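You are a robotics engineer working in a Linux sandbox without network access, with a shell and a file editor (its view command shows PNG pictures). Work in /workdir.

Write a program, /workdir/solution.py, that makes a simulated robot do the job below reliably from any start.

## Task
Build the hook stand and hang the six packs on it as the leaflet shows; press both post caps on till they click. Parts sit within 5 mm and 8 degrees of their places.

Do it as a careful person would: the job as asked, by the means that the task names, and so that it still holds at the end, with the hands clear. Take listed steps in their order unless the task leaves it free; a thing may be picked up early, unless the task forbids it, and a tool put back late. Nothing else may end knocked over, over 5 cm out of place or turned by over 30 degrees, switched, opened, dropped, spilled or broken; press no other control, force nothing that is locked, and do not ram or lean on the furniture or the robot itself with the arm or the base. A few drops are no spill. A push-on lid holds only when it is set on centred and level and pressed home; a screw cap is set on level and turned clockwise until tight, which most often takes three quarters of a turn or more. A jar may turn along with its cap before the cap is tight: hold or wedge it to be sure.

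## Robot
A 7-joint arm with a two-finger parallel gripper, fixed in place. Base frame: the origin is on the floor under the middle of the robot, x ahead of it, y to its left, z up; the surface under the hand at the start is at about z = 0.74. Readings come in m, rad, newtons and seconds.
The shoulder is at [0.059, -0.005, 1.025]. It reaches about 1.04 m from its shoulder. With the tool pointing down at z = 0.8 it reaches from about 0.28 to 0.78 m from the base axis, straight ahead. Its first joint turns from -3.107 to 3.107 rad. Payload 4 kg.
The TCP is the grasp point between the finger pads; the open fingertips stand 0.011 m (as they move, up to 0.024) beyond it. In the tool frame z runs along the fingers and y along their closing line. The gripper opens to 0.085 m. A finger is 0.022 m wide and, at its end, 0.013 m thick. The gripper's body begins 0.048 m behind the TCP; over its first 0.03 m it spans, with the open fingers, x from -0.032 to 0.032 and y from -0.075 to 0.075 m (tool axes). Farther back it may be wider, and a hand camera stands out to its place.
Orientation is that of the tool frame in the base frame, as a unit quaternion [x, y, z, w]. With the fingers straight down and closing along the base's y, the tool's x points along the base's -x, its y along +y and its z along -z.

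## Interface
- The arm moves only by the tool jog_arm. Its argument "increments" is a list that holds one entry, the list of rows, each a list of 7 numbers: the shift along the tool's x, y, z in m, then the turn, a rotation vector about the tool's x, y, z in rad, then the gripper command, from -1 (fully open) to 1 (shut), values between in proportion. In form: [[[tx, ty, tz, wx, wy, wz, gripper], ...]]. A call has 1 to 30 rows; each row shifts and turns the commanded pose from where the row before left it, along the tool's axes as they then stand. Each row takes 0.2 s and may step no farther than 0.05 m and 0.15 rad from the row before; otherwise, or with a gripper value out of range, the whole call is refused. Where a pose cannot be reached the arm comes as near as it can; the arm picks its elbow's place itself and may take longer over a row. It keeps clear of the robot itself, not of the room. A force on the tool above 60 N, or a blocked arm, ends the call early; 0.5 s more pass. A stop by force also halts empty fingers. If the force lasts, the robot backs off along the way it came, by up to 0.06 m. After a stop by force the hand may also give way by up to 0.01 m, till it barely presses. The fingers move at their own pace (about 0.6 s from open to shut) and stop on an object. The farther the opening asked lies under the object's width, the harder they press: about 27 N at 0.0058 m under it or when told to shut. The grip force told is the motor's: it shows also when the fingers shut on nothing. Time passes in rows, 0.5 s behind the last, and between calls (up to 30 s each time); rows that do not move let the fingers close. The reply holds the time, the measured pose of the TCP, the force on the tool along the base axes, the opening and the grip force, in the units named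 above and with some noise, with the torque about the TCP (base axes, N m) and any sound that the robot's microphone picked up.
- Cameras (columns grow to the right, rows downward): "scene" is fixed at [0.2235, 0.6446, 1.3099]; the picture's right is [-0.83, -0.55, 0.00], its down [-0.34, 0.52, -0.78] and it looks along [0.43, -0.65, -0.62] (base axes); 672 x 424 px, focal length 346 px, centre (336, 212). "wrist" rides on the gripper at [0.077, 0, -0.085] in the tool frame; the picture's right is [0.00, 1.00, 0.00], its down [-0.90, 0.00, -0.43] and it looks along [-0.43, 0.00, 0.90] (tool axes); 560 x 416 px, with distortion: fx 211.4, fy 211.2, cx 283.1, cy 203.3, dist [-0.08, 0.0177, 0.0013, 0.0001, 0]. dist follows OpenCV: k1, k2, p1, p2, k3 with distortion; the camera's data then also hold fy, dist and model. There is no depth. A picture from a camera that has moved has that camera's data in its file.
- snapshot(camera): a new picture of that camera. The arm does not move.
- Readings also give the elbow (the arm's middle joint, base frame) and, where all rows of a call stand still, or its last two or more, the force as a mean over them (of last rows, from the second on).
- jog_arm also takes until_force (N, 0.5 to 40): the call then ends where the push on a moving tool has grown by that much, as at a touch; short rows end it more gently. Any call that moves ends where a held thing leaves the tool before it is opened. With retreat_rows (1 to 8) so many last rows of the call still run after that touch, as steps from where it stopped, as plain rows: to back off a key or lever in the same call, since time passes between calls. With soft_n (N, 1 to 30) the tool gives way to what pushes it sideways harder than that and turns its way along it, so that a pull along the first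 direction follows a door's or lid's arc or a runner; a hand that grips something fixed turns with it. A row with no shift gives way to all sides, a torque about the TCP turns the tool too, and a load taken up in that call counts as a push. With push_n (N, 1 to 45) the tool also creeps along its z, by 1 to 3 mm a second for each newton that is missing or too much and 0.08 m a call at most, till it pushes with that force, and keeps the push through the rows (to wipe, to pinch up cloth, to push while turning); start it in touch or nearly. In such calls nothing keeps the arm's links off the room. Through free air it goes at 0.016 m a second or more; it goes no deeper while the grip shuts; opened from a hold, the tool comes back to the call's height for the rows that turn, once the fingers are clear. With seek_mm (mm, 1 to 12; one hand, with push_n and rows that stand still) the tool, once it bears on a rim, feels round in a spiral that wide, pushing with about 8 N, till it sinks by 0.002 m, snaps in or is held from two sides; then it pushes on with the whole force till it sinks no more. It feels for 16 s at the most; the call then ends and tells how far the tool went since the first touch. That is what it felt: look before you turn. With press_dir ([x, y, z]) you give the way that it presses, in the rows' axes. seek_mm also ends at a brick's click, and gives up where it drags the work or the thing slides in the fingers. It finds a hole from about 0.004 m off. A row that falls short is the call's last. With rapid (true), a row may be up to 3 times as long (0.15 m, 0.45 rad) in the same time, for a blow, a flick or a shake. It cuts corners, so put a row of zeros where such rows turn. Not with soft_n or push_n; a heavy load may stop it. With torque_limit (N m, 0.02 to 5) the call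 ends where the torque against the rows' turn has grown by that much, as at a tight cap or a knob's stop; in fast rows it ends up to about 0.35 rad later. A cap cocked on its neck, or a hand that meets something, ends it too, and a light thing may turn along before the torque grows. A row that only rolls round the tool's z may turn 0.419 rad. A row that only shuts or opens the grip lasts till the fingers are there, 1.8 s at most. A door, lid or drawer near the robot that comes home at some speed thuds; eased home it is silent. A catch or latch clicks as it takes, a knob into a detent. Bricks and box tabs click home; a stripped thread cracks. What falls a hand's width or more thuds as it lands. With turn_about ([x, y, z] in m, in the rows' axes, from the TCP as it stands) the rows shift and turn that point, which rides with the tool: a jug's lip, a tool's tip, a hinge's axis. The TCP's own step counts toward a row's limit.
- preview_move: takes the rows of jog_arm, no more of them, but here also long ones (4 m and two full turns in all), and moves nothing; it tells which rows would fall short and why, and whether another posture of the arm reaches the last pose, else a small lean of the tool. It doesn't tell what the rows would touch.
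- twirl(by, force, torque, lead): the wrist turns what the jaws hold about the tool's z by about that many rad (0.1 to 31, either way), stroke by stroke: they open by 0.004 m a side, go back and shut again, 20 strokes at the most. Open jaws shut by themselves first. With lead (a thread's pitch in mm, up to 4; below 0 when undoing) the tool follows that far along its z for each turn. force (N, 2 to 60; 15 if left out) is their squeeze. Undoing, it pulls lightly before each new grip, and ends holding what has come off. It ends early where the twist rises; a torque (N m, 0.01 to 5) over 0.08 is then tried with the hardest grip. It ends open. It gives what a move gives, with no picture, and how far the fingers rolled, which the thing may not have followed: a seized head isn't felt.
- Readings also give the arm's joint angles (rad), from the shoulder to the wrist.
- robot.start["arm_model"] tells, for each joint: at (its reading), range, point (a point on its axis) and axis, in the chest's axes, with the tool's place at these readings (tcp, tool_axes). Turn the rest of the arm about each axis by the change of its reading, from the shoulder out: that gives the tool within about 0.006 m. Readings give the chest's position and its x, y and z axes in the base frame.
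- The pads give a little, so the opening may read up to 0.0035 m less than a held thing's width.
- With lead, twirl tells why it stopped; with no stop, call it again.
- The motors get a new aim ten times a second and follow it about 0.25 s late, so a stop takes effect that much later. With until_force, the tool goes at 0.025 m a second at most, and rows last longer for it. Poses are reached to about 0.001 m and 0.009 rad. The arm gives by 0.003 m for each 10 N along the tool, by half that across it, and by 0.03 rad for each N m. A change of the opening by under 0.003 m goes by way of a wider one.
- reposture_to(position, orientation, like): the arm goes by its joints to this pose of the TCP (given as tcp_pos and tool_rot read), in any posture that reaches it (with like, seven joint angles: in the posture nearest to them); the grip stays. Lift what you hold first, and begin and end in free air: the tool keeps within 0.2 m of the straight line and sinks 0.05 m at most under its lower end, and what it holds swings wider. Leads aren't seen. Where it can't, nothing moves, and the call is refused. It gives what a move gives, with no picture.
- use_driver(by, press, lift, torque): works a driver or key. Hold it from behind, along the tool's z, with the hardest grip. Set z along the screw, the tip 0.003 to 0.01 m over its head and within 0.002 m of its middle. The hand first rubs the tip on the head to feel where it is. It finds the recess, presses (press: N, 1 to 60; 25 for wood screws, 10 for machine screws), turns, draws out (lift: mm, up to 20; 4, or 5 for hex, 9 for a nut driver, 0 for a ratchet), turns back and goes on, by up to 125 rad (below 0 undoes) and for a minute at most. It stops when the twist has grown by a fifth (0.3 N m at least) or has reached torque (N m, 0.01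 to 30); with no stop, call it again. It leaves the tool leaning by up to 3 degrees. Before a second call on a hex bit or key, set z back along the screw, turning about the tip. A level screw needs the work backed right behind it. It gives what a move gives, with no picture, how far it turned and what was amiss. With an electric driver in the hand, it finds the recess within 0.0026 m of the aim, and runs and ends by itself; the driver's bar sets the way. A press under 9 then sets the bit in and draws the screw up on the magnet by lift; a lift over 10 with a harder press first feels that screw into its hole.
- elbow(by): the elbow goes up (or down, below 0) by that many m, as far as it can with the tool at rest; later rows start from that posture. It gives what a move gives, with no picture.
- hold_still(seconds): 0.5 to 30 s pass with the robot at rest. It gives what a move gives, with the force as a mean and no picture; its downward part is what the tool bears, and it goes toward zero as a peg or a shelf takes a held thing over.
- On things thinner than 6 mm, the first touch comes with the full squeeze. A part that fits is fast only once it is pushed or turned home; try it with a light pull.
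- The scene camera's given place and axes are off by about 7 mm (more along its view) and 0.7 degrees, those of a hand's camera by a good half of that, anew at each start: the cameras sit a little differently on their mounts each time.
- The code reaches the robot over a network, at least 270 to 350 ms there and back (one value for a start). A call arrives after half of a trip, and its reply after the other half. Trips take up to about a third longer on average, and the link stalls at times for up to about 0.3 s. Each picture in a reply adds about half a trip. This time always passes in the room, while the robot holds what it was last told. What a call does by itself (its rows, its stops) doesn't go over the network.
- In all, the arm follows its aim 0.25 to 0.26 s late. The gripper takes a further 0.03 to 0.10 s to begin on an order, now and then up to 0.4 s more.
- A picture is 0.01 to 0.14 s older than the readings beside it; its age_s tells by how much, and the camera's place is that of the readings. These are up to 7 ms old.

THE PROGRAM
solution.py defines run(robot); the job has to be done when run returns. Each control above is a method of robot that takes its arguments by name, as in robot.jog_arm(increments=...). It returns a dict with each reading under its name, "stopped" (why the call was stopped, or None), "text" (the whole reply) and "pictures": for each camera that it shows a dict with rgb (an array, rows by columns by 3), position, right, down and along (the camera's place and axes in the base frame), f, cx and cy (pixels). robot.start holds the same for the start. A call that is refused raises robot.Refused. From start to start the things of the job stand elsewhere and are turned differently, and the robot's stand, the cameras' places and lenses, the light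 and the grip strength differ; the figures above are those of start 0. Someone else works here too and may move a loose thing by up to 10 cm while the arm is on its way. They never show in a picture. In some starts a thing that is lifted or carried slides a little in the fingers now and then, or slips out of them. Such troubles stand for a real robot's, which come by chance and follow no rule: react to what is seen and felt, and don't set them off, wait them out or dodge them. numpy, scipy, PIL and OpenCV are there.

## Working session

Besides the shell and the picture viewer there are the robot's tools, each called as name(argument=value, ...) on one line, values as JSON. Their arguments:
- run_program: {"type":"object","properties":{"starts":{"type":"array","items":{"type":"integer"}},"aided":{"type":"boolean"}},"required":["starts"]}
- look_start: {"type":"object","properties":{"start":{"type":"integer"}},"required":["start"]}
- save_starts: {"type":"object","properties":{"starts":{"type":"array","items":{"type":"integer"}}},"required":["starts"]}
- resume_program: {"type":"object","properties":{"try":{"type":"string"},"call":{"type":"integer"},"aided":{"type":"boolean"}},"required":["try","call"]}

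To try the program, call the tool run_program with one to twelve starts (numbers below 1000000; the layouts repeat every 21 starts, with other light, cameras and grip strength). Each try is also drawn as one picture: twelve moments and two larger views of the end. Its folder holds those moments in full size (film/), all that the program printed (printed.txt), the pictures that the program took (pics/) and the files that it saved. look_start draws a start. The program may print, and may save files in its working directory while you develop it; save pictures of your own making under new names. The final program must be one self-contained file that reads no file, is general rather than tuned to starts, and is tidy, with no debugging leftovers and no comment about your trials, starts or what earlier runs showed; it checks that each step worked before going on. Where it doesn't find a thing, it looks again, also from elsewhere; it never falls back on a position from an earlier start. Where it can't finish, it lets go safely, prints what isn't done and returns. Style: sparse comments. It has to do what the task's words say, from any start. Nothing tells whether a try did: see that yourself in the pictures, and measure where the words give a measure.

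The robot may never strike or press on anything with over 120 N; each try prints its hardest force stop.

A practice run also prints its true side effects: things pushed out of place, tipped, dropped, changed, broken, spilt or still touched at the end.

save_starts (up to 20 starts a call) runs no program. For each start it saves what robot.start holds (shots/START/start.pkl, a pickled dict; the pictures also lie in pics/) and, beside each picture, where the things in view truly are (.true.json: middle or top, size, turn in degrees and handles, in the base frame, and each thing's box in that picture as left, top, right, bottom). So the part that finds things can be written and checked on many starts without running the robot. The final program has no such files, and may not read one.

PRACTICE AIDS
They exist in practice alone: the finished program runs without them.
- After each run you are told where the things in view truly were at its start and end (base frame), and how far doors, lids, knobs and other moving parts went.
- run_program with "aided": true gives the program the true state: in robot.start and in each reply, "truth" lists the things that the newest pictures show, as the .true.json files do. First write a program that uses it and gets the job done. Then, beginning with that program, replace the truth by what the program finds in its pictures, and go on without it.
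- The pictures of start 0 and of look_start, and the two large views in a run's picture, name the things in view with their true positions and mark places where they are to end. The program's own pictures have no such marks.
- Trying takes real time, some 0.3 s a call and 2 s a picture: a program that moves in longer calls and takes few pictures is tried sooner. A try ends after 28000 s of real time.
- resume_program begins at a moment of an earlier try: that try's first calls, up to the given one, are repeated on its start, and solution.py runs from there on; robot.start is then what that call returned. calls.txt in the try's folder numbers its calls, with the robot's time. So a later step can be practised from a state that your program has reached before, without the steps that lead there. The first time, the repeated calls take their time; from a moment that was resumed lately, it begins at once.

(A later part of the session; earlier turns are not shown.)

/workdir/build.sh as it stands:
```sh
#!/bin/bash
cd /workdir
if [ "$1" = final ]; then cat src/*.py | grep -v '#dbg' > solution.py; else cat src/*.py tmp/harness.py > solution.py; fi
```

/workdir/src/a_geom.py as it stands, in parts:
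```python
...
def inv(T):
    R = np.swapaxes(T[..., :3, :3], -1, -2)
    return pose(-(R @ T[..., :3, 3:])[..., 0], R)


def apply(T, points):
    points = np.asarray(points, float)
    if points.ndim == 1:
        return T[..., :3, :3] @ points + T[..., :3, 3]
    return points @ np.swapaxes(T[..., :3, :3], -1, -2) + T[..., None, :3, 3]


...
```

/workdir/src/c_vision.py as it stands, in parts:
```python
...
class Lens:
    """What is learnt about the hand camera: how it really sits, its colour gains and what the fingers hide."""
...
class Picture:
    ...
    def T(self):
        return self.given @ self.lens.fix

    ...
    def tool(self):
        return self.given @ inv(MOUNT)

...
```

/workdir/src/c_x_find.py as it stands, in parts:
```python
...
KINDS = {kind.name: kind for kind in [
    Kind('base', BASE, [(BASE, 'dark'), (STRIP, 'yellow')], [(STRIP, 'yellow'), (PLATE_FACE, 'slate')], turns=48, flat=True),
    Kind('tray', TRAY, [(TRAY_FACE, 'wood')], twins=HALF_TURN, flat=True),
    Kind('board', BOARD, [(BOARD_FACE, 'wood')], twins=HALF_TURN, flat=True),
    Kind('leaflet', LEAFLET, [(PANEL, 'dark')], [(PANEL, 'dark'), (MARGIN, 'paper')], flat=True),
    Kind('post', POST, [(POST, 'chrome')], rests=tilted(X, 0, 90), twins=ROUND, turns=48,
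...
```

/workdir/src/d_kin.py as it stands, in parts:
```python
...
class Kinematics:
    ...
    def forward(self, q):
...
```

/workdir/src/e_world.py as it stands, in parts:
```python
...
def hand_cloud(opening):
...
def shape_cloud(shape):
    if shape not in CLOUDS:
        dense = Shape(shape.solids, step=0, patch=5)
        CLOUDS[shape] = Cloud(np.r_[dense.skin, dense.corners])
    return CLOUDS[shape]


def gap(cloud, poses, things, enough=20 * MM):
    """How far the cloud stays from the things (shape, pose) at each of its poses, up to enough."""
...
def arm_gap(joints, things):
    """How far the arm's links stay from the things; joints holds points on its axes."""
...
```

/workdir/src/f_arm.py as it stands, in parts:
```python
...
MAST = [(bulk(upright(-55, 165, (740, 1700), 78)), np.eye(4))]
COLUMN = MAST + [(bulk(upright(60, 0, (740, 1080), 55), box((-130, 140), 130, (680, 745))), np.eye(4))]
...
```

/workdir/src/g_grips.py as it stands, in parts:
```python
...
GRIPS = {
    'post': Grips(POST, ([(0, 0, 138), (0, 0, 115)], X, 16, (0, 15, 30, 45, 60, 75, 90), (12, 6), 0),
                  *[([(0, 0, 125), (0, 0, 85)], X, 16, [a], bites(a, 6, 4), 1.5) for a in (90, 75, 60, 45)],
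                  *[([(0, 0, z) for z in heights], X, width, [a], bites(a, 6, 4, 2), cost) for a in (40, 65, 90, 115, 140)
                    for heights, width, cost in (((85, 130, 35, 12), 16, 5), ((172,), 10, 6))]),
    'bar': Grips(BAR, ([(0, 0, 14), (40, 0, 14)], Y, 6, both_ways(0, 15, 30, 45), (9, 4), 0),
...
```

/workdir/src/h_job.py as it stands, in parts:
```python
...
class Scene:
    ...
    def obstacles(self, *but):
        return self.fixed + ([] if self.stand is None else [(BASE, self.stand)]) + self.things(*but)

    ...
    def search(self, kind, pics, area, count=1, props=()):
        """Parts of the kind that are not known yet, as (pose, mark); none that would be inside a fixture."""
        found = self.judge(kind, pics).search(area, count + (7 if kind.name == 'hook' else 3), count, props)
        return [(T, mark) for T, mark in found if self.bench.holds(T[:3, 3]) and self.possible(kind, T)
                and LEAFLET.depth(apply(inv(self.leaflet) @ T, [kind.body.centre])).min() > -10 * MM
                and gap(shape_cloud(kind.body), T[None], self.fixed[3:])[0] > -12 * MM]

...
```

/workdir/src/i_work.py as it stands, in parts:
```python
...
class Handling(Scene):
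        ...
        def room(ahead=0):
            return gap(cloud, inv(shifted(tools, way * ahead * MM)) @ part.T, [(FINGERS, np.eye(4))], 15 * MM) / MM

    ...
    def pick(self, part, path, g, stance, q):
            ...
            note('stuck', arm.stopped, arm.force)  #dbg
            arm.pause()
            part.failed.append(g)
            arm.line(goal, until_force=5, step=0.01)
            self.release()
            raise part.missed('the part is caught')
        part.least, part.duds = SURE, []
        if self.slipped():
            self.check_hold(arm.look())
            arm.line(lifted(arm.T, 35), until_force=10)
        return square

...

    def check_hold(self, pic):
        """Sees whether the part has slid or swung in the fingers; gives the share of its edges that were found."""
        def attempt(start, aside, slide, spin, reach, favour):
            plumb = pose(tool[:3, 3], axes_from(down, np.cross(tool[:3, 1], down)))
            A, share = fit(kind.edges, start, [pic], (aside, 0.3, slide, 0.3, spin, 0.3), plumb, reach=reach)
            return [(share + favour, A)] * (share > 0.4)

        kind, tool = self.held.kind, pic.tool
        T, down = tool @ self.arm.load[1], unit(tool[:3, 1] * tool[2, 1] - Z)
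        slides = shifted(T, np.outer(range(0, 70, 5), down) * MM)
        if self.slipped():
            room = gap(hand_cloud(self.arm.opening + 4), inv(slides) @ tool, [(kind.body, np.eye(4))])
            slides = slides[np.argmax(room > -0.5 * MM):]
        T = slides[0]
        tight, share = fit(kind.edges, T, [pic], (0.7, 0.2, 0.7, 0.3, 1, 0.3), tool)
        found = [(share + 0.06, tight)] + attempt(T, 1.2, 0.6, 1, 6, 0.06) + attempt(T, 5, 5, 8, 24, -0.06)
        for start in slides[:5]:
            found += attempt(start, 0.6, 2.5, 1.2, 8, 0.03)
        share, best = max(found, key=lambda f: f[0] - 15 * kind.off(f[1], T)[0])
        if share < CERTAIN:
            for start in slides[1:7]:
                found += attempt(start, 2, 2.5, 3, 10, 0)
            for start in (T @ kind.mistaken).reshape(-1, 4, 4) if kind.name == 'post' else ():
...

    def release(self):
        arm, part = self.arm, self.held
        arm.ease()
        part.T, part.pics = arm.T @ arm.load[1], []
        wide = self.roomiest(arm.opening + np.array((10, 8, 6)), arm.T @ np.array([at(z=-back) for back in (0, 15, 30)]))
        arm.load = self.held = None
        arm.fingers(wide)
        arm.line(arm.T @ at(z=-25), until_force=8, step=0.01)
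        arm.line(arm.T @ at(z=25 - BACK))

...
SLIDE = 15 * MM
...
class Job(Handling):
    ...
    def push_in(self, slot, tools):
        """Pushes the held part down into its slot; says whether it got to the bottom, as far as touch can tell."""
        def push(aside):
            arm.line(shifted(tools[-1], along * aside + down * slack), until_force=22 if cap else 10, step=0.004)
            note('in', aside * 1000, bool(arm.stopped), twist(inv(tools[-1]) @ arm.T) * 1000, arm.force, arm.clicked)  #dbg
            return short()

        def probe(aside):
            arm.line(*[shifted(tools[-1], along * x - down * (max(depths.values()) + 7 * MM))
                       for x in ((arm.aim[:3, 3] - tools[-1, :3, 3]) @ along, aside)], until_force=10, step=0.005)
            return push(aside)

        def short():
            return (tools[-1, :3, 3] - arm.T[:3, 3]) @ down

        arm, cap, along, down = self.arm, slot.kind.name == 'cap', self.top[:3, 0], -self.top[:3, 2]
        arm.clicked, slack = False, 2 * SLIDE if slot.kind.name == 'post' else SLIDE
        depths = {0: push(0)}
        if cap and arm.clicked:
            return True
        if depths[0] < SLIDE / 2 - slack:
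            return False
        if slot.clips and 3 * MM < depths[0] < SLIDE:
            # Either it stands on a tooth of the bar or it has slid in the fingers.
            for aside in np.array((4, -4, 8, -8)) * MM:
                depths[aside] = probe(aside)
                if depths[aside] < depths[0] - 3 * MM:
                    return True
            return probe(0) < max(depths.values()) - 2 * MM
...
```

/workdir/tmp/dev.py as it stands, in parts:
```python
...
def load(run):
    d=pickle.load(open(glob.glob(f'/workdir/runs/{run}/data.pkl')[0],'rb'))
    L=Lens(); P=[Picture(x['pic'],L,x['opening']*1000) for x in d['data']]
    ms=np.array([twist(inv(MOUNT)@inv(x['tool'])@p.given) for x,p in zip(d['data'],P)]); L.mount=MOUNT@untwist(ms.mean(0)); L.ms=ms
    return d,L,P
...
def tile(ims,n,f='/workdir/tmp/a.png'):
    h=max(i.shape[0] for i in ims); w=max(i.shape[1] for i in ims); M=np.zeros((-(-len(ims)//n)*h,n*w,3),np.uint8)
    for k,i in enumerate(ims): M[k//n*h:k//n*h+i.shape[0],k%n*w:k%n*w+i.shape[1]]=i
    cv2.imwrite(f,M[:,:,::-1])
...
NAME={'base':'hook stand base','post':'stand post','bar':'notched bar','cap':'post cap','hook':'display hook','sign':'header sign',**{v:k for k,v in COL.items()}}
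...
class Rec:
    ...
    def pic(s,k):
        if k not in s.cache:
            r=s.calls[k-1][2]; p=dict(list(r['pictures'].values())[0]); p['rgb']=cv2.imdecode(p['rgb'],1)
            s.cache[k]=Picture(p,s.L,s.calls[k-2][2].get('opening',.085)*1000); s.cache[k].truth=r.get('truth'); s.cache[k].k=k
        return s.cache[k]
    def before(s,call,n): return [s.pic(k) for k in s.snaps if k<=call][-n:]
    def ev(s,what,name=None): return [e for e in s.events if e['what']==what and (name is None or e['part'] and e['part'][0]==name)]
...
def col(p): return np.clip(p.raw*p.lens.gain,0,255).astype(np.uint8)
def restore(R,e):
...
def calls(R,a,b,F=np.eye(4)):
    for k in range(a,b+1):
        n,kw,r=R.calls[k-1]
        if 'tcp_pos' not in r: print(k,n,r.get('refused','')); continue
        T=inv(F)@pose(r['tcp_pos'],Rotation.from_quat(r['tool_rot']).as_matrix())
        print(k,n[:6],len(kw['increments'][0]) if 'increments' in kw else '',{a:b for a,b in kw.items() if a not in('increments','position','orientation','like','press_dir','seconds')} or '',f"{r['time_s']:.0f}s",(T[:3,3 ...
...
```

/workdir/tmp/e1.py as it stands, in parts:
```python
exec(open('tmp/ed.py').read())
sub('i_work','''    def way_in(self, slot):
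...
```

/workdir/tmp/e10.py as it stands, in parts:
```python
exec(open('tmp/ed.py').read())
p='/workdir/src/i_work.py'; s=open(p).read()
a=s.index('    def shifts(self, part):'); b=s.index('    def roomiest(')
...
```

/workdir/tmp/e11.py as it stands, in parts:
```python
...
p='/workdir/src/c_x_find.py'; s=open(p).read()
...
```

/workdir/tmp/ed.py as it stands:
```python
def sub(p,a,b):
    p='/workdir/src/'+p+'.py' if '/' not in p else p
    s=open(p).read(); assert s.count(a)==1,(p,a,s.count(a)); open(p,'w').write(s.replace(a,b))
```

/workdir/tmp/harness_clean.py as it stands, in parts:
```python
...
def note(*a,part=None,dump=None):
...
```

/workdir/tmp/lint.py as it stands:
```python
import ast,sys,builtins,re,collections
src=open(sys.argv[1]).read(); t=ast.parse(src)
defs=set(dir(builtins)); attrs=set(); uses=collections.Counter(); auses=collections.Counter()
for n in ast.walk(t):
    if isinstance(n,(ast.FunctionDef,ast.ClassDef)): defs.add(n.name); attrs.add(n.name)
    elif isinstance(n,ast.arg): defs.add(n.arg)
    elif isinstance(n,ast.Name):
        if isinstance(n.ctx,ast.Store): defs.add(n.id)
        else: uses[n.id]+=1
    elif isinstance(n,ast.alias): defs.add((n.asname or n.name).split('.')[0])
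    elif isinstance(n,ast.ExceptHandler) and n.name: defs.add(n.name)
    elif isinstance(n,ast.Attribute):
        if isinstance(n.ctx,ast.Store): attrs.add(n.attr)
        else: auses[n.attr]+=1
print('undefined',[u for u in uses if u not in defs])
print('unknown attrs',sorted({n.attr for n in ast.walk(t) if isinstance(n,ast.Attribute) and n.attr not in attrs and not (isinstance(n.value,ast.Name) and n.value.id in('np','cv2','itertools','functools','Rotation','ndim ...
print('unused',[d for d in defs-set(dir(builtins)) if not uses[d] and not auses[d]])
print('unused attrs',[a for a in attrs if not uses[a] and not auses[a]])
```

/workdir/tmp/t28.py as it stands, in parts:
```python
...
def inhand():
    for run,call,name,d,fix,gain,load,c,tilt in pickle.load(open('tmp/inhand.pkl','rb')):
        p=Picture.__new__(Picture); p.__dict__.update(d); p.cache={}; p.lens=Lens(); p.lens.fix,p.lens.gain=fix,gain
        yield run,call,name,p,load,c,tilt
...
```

```bash
cd /workdir && cat > tmp/t133.py <<'E'
import glob,re,numpy as np
for f in sorted(glob.glob('runs/0[12][0-9]_start*/log.txt')):
    if int(f.split('/')[1][:3])<17 or '209' in f: continue
    kind=None; L=open(f).read().split('\n'); err=''
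    for i,l in enumerate(L):
        w=l.split()
        if len(w)>5 and w[4]=='pick': kind=w[5]
        m=re.search(r'in hand .*(<err .*>)',l)
        if m: err=m[1]
        m=re.search(r' in 0 (\w+) \[(.*?)\] \[(.*?)\]',l)
        if m:
            x=np.array(m[2].split(),float); F=np.array(m[3].split(),float)
            if np.linalg.norm(x[:3])>5.5 and (x[2]>4 or m[1]=='False'): print(f.split('/')[1],w[0],kind,m[1],x[:3],F,err,'|',' '.join(L[i+1].split()[4:9]))
E
python3 tmp/t133.py | cut -c1-170 | head -30
cat > tmp/t134.py <<'E'
exec(open('/workdir/tmp/dev.py').read())
out=[]
for run in sorted(os.path.basename(p) for p in glob.glob('/workdir/runs/02[3478]_start*')):
    try: R=Rec(run)
    except Exception: continue
    for name in ('sign','bar'):
        seen=0
        for e in R.ev('in hand',name):
            prev=[x for x in R.events if x['call']<=e['call'] and x['what'] in ('grip','in hand') and x is not e]
            if prev[-1]['what']!='grip' or seen>1: continue
            seen+=1; R.L.fix,R.L.gain=e['fix'],e['gain']; k=[k for k in R.snaps if k<=e['call']][-1]
            r=R.calls[k-1][2]; out.append(dict(run=run,name=name,pic=r['pictures']['wrist'],op=R.calls[k-2][2]['opening']*1000,truth=r.get('truth'),load=e['load'],fix=e['fix'],gain=e['gain']))
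pickle.dump(out,open('/workdir/tmp/inhand.pkl','wb')); print(len(out))
E
export OMP_NUM_THREADS=1 OPENBLAS_NUM_THREADS=1; time python3 tmp/t134.py
```

```text
017_start108 965 sign True [ 0.7 -0.2  5.5] [-0.3  0.2  0.4] <err -0.9,0.1,-6.3 t1/1> | lean 0.65 [-0.1 36.3 171.8]
018_start131 263 cap False [ 1.9 -0.5  5.8] [ 0.1 -0.8 19.2] <err -0.3,0.9,-0.1 t0/0> | lean 0.62 [0.2 40.2 172.0]
018_start133 357 cap False [ 0.9 -1.1  5.5] [ 0.2  0.1 16.3] <err 0.7,-1.1,0.1 t0/0> | sight cap 0.85 1.07 0.15
019_start147 374 cap False [ 1.  -1.8  7.2] [-0.5 -0.2 17.9] <err -1.5,-0.5,-0.5 t0/0> | lean 0.67 [0.9 40.4 172.0]
023_start159 230 post False [-18.4   0.8  21.2] [-0.3 -0.1 -1.1] <err 1.2,3.0,-32.7 t2/179> | in hand 0.47 0.51 [-0.2
023_start159 238 post False [-19.7   0.6  20.4] [ 0.1  0.3 -1.1] <err -0.1,2.0,-32.3 t0/178> | in hand 0.49 0.52 [-0.2
023_start159 246 post False [-18.8  -0.2  21.1] [-0.6 -1.  -0.8] <err 0.2,1.2,-31.6 t0/178> | TROUBLE the part does not
023_start164 124 post True [0.1 0.7 6.4] [-0.2 -0.9  1.2] <err 0.5,-0.2,0.6 t0/0> | sight post 0.46 0.07 0.05
024_start175 312 cap False [-1.  -1.8  5.3] [-0.6  0.3 15. ] <err -0.3,-1.7,-0.4 t0/0> | lean 0.58 [0.6 39.6 172.0]
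027_start197 196 cap False [ 1.6 -1.6  5.4] [-1.6 -1.8 15.5] <err 0.8,-1.3,-0.6 t0/0> | sight cap 0.68 0.93 1.76
91
real	0m10.369s
user	0m7.340s
sys	0m2.082s
```

```bash
cd /workdir && cat > tmp/t135.py <<'E'
exec(open('/workdir/tmp/dev.py').read())
import inspect,re,textwrap
D=pickle.load(open('/workdir/tmp/inhand.pkl','rb'))
src=open('/workdir/src/i_work.py').read(); a=src.index('    def check_hold'); b=src.index('    def release'); code=textwrap.dedent(src[a:b])
def variant(side):
    c=code.replace('(aside, 0.3, slide',f'(aside, {max(side,.3)}, slide').replace('(0.7, 0.2, 0.7',f'(0.7, {side}, 0.7'); g=dict(globals()); exec(c,g); return g['check_hold']
V={s:variant(s) for s in (0.2,0.6,1.0,1.5)}
class O: pass
rows=[]
for d in D:
    L=Lens(); L.fix,L.gain=d['fix'],d['gain']; p=dict(d['pic']); p['rgb']=cv2.imdecode(p['rgb'],1); pic=Picture(p,L,d['op']); kind=KINDS[d['name']]
    ts=[t for t in d['truth'] or [] if t['name']==NAME[d['name']]]
    if not ts: continue
    res=[]
    for s,f in V.items():
        j=O(); j.arm=O(); j.held=O(); j.held.kind=kind; j.arm.load=(kind.body,d['load']); j.arm.opening=d['op']; j.slipped=lambda:False
        sh=f(j,pic); T=pic.tool@j.arm.load[1]; e=(apply(T,kind.body.centre)-ts[0]['centre'])@pic.tool[:3,:3]*1000
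        res.append([sh,*e])
    e0=(apply(pic.tool@d['load'],kind.body.centre)-ts[0]['centre'])@pic.tool[:3,:3]*1000
    res=np.array(res); rows.append((d['name'],res,e0))
    if np.abs(res[:,3]).max()>3 or abs(e0[2])>3: print(d['run'],d['name'],e0.round(1),'share',res[:,0].round(2),'y',res[:,2].round(1),'z',res[:,3].round(1))
for name in ('sign','bar'):
    r=np.array([x[1] for x in rows if x[0]==name]); print(name,len(r),'share',r[:,:,0].mean(0).round(2),'rms y',np.sqrt((r[:,:,2]**2).mean(0)).round(2),'rms z',np.sqrt((r[:,:,3]**2).mean(0)).round(2))
E
export OMP_NUM_THREADS=1 OPENBLAS_NUM_THREADS=1; time python3 tmp/t135.py
```

```text
023_start166 sign [-0.2  1.2 -5.4] share [0.91 0.96 0.99 0.99] y [1.5 1.8 1.8 1.9] z [ 0.2 -5.4 -5.4 -5.4]
024_start172 bar [0.7 0.5 0.6] share [0.79 0.75 0.75 0.81] y [0.6 0.7 0.7 0.7] z [0.6 0.6 0.6 4.9]
024_start174 sign [ -0.9   1.6 -21.4] share [0.85 0.87 0.58 0.59] y [1.8 1.9 1.  0.9] z [ -1.4  -1.2 -21.4 -21.4]
024_start177 sign [-2.3 -0.6 -5.4] share [0.78 0.8  0.81 0.81] y [-0.4 -0.3 -0.3 -0.3] z [-0.5 -0.4 -0.3 -0.3]
024_start178 bar [ 1.1 -0.4 -0.2] share [0.71 0.78 0.8  0.8 ] y [-0.4 -0.7 -0.8 -0.8] z [-0.1  5.   5.3  5.3]
024_start182 bar [-0.6 -0.6 -0.9] share [0.54 0.69 0.7  0.7 ] y [-0.7 -0.9 -1.  -1. ] z [-0.9  9.   9.1  9.1]
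027_start195 sign [-0.3  1.1  0. ] share [0.91 0.87 0.86 0.86] y [1.1 1.4 1.5 1.5] z [5.4 0.1 0.  0. ]
027_start197 sign [-0.9  0.3 -5. ] share [0.65 0.81 0.85 0.86] y [0.6 0.9 1.  1. ] z [-5.  -5.  -5.  -5.1]
027_start200 sign [-1.7 -1.1 -3.4] share [0.57 0.6  0.83 0.87] y [-1.  -0.6  0.3  0.6] z [-3.4  1.2 11.5 16.6]
028_start204 sign [ 0.6 -1.8  0.2] share [0.79 0.87 0.88 0.89] y [-1.8 -2.1 -2.1 -2.1] z [0.2 5.4 5.5 5.6]
028_start207 sign [-1.  -0.3 -7.1] share [0.95 0.91 0.91 0.9 ] y [-0.3 -0.1 -0.   0. ] z [ 3.5 -1.4 -1.6 -1.6]
028_start209 sign [0.2 0.9 0.9] share [0.97 0.97 0.93 0.91] y [1.1 1.2 1.5 1.6] z [11.5  6.6  0.9  0.9]
028_start209 sign [ 1.7 -0.6  1. ] share [0.95 0.97 0.91 0.98] y [-0.3 -0.1  0.2 -0. ] z [11.9  6.8  1.   6.5]
028_start209 bar [ 0.7 -0.4 -0.6] share [0.75 0.91 0.93 0.93] y [-0.1  0.3  0.4  0.4] z [ 5.1 -0.5 -0.5 -0.5]
028_start213 bar [ 0.8 -0.1 -3.6] share [0.6  0.66 0.67 0.68] y [-0.   0.2  0.3  0.3] z [-3.6 -3.6 -3.6 -3.6]
sign 44 share [0.87 0.91 0.91 0.91] rms y [0.94 1.03 1.05 1.07] rms z [2.95 2.2  4.03 4.52]
bar 47 share [0.69 0.72 0.72 0.72] rms y [0.84 0.91 0.95 0.97] rms z [1.11 1.72 1.73 1.88]
real	1m8.381s
user	0m58.467s
sys	0m1.208s
```

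```bash
cd /workdir && python3 - <<'E'
exec(open('tmp/ed.py').read())
sub('i_work',"""        \"\"\"Pushes the held part down into its slot; says whether it got to the bottom, as far as touch can tell.\"\"\"
""","""        \"\"\"Pushes the held part down into its slot; says whether it got to the bottom, as far as touch can tell.

        A slide in the fingers is hard to see, so the push also reaches to where the part would end without one.
        \"\"\"
""")
sub('i_work',"along * aside + down * slack), until_force=22","along * aside + down * reach), until_force=22")
sub('i_work',"""        depths = {0: push(0)}
""","""        slide = np.subtract(*(apply(arm.T @ hold, slot.kind.body.centre)
                              for hold in (arm.load[1], inv(GRIPS[slot.kind.name].T[self.grip])))) @ down
        reach = slack + np.clip(slide, 0, SLIDE)
        depths = {0: push(0)}
""")
sub('i_work',"if depths[0] < SLIDE / 2 - slack:","if depths[0] < SLIDE / 2 - reach:")
E
for s in 207:1307 207:1729 213:1692 213:1813 210:2409 204:840; do echo == $s; grep -v " lean \| sight " runs/028_start${s%:*}/log.txt | grep -B5 " ${s#*:}s .*TROUBLE"  | cut -c1-150; done
```

```text
== 207:1307
542 1256s c145 w20 --- the rear green pack 
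550 1276s c147 w21 inspect green 0.59 0.59 True  <err -0.8,-0.2,-0.0 t0/0>
550 1276s c149 w21 plan green 2.27 168 False 10 0.80 
555 1286s c149 w21 pick green 168 0.72 [0.4 13.6] [0.0 -0.0 0.0 -2.9 -0.4 2.3]  <err -0.8,-0.3,0.0 t0/0>
559 1294s c149 w21 grip None 50 49.60 22.30 [-0.600 0.200 -0.800] [0.1 -0.8 -0.3 -4.2 -2.8 -1.8] 
565 1307s c150 w21 TROUBLE the arm found no way None 
== 207:1729
740 1692s c182 w26 pick blue 1 0.79 [0.3 8.4] [-0.4 0.3 -0.2 7.6 0.2 4.3]  <err -0.3,-0.7,0.1 t0/0>
744 1700s c182 w26 grip None 50 51.80 22.20 [0.400 0.100 0.100] [-0.0 -0.3 0.1 0.8 -2.7 -4.8] 
750 1715s c184 w27 in hand 0.80 0.80 [-0.1 0.0 0.2 -0.1 -12.3 -0.1]  <err -0.8,-1.0,0.3 t1/0>
750 1715s c184 w27 stand 0.88 0.29 [0.298 0.009 0.001 -0.000 -0.001 -0.866] 
752 1720s c184 w27 STAGED rod drop 4 
757 1729s c190 w27 TROUBLE no free way for the arm stopped in row 3: the force on the tool changed by as much as was asked; the commanded pose now lie
== 213:1692
771 1645s c157 w25 --- the front green pack 
781 1667s c160 w25 inspect green 0.80 0.80 True  <err -0.5,0.7,0.1 t80/79>
781 1667s c162 w25 plan green 11.67 104 True 80 0.52 
786 1682s c163 w25 pick green 104 0.65 [0.4 25.1] [0.1 -0.6 -0.0 -11.6 1.4 0.3]  <err -0.5,0.9,0.1 t80/79>
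789 1689s c163 w25 grip None 50 49.60 28.10 [0.600 0.000 -0.600] [-0.4 0.1 -0.5 -3.0 0.6 0.7] 
790 1692s c169 w25 TROUBLE no free way for the arm None 
== 213:1813
822 1762s c184 w27 --- the front green pack 
832 1790s c186 w27 inspect green 0.81 0.81 True  <err -0.9,0.3,0.3 t81/79>
832 1790s c188 w27 plan green 11.53 104 True 78 0.57 
837 1804s c189 w27 pick green 104 0.65 [0.5 18.1] [0.1 -0.7 -0.1 -11.7 0.8 3.7]  <err -0.9,0.4,0.2 t80/79>
840 1810s c189 w27 grip None 50 49.40 27.60 [-0.500 -0.500 0.100] [-0.7 0.4 -0.4 2.3 3.3 0.9] 
841 1813s c194 w27 TROUBLE no free way for the arm None 
== 210:2409
988 2301s c211 w32 review 
1012 2374s c214 w33 --- the header sign 
1020 2397s c215 w33 inspect sign 0.37 0.37 True  <err 7.4,-30.8,-3.3 t90/99>
1020 2397s c218 w33 plan sign 9.35 85 True 24 0.23 
1025 2409s c218 w33 pick sign 85 0.26 [1.1 32.3] [-0.1 -0.3 0.2 -3.6 0.3 1.4]  <err 7.4,-30.6,-3.4 t90/99>
1025 2409s c218 w33 TROUBLE the part has moved None 
== 204:840
351 795s c90 w13 --- a hook 
359 815s c91 w14 inspect hook 0.60 0.60 True  <err -1.4,2.0,-0.3 t4/4>
359 815s c92 w14 plan hook 6.01 25 True 40 0.99 
363 829s c92 w14 pick hook 25 0.62 [0.1 10.1] [-2.1 -0.7 0.2 2.4 48.6 -11.7]  <err -1.8,0.2,-0.3 t5/4>
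368 837s c92 w14 grip None 12.80 12.50 33.90 [0.200 0.000 0.500] [-0.4 0.0 -0.2 -4.3 -0.8 -2.6] 
369 840s c92 w14 TROUBLE the part cannot be put there as it is held None 
```

```bash
cd /workdir && grep -v " lean \| sight " runs/028_start213/log.txt | sed -n '/ 1813s .*TROUBLE/,/ 2028s/p' | cut -c1-130 | head -16; grep -h "site green\|STAGED" runs/028_start213/log.txt | cut -c1-80 | head; cat > tmp/t136.py <<'E'
exec(open('/workdir/tmp/dev.py').read())
R=Rec('028_start213'); e=[e for e in R.ev('TROUBLE') if e['call']==790][0]; j=restore(R,e); arm=j.arm
print('in stand frame',apply(inv(j.stand),arm.T[:3,3])*1000,'z axis',arm.T[:3,2]@j.stand[:3,:3],'room',arm.room(arm.q[None])*1000,'q',arm.q)
T=arm.T[None]
for sh,F in j.obstacles()+COLUMN:
    a,b=gap(hand_cloud(arm.opening),T,[(sh,F)],.02)[0],gap(shape_cloud(arm.load[0]),T@arm.load[1],[(sh,F)],.02)[0]
    if min(a,b)<.012: print(len(sh.solids),apply(inv(j.stand),F[:3,3])*1000,round(a*1000,1),round(b*1000,1))
print('arm',arm_gap(arm.kin.forward(arm.q[None])[1],j.obstacles()+MAST))
p=R.before(790,1)[0]; tile([col(p)]+[col(x) for x in R.before(781,1)],2)
E
export OMP_NUM_THREADS=1 OPENBLAS_NUM_THREADS=1; python3 tmp/t136.py
```

```text
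841 1813s c194 w27 TROUBLE no free way for the arm None 
847 1831s c196 w28 in hand 0.57 0.69 [-1.4 -0.1 0.1 1.0 -2.9 -1.0]  <err -1.2,0.8,0.2 t90/89>
849 1836s c196 w28 set down stopped in row 7: the force on the tool changed by as much as was asked; the commanded pose now lies o
852 1840s c196 w28 review 
875 1883s c201 w28 site green 0.16 0.16 
875 1883s c201 w28 --- the front green pack 
883 1904s c202 w28 inspect green 0.75 0.75 True  <err -0.8,1.0,0.4 t91/90>
883 1904s c204 w28 plan green 8.27 97 True 79 0.64 
888 1924s c204 w29 pick green 97 0.75 [1.4 10.8] [0.1 0.8 -0.1 12.7 3.3 4.6]  <err -0.9,0.8,0.2 t90/90>
892 1931s c204 w29 grip None 50 49.20 27.30 [0.700 -0.700 0.200] [0.174 -0.067 0.097 -0.873 -0.381 0.928] 
899 1955s c206 w29 in hand 0.53 0.63 [-1.7 0.1 2.6 -0.2 -13.9 1.0]  <err -1.9,2.7,-2.0 t1/0>
901 1960s c206 w29 set down stopped in row 9: the force on the tool changed by as much as was asked; the commanded pose now lies o
904 1965s c206 w29 --- the front green pack 
915 1993s c208 w30 inspect green 0.56 0.52 True  <err -1.7,0.2,0.1 t0/0>
915 1993s c210 w30 plan green 1.72 165 False 79 0.58 
919 2001s c210 w30 pick green 165 0.64 [0.6 7.1] [-0.0 0.2 -0.1 4.5 -0.4 0.5]  <err -1.7,0.2,0.0 t0/0>
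58 146s c33 w3 site green 0.41 0.86 
91 217s c39 w5 site green 0.10 0.16 
300 662s c82 w12 STAGED hook [35.6 -158.1 272.3] 
822 1762s c184 w27 site green 0.15 0.21 
875 1883s c201 w28 site green 0.16 0.16 
929 2023s c211 w30 STAGED rod drop 4 
1021 2194s c226 w32 site green 0.08 0.08 
in stand frame [-153.664  -48.504   81.022] z axis [ 0.178  0.033 -0.983] room [-0.307] q [ 1.264  0.806 -0.028  1.414  0.234  0.984  0.979]
2 [-80.72  -27.157  73.567] 13.1 -0.5
arm [0.036]
```

View /workdir/tmp/a.png

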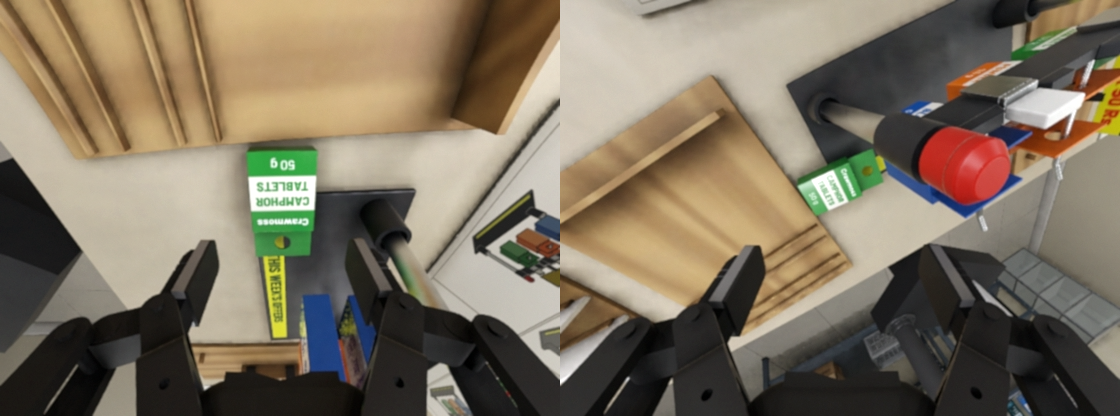

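```bash
cd /workdir && cp tmp/harness_clean.py tmp/harness_nostage.py && ./build.sh final && python3 tmp/lint.py solution.py; grep -c "note(" solution.py; grep -n "note(" solution.py | grep -v "self.note\|def note" | head; grep -n "open(\|pickle\|truth" solution.py | head; cp solution.py tmp/final_v2.py; diff tmp/final_v1.py tmp/final_v2.py | grep -c '^[<>]'; python3 -c "
import importlib.util as u; s=u.spec_from_file_location('s','solution.py'); m=u.module_from_spec(s); s.loader.exec_module(m); print('ok')"
```

```text
undefined []
unknown attrs ['Refused', 'add', 'all', 'any', 'append', 'argmax', 'argmin', 'as_matrix', 'as_quat', 'as_rotvec', 'astype', 'cache_clear', 'choice', 'default_rng', 'detect', 'equations', 'get', 'hold_still', 'index', 'items', 'jog_arm', 'join', 'max', 'mean', 'min', 'multivariate_normal', 'ndim', 'neighbors', 'norm', 'normal', 'outer', 'prod', 'reduce', 'reduceat', 'reposture_to', 'reshape', 'round', 'shape', 'simplices', 'snapshot', 'split', 'start', 'sum', 'tolist', 'uniform', 'values', 'var']
unused ['_', 'run']
unused attrs ['run']
5
42
ok
```

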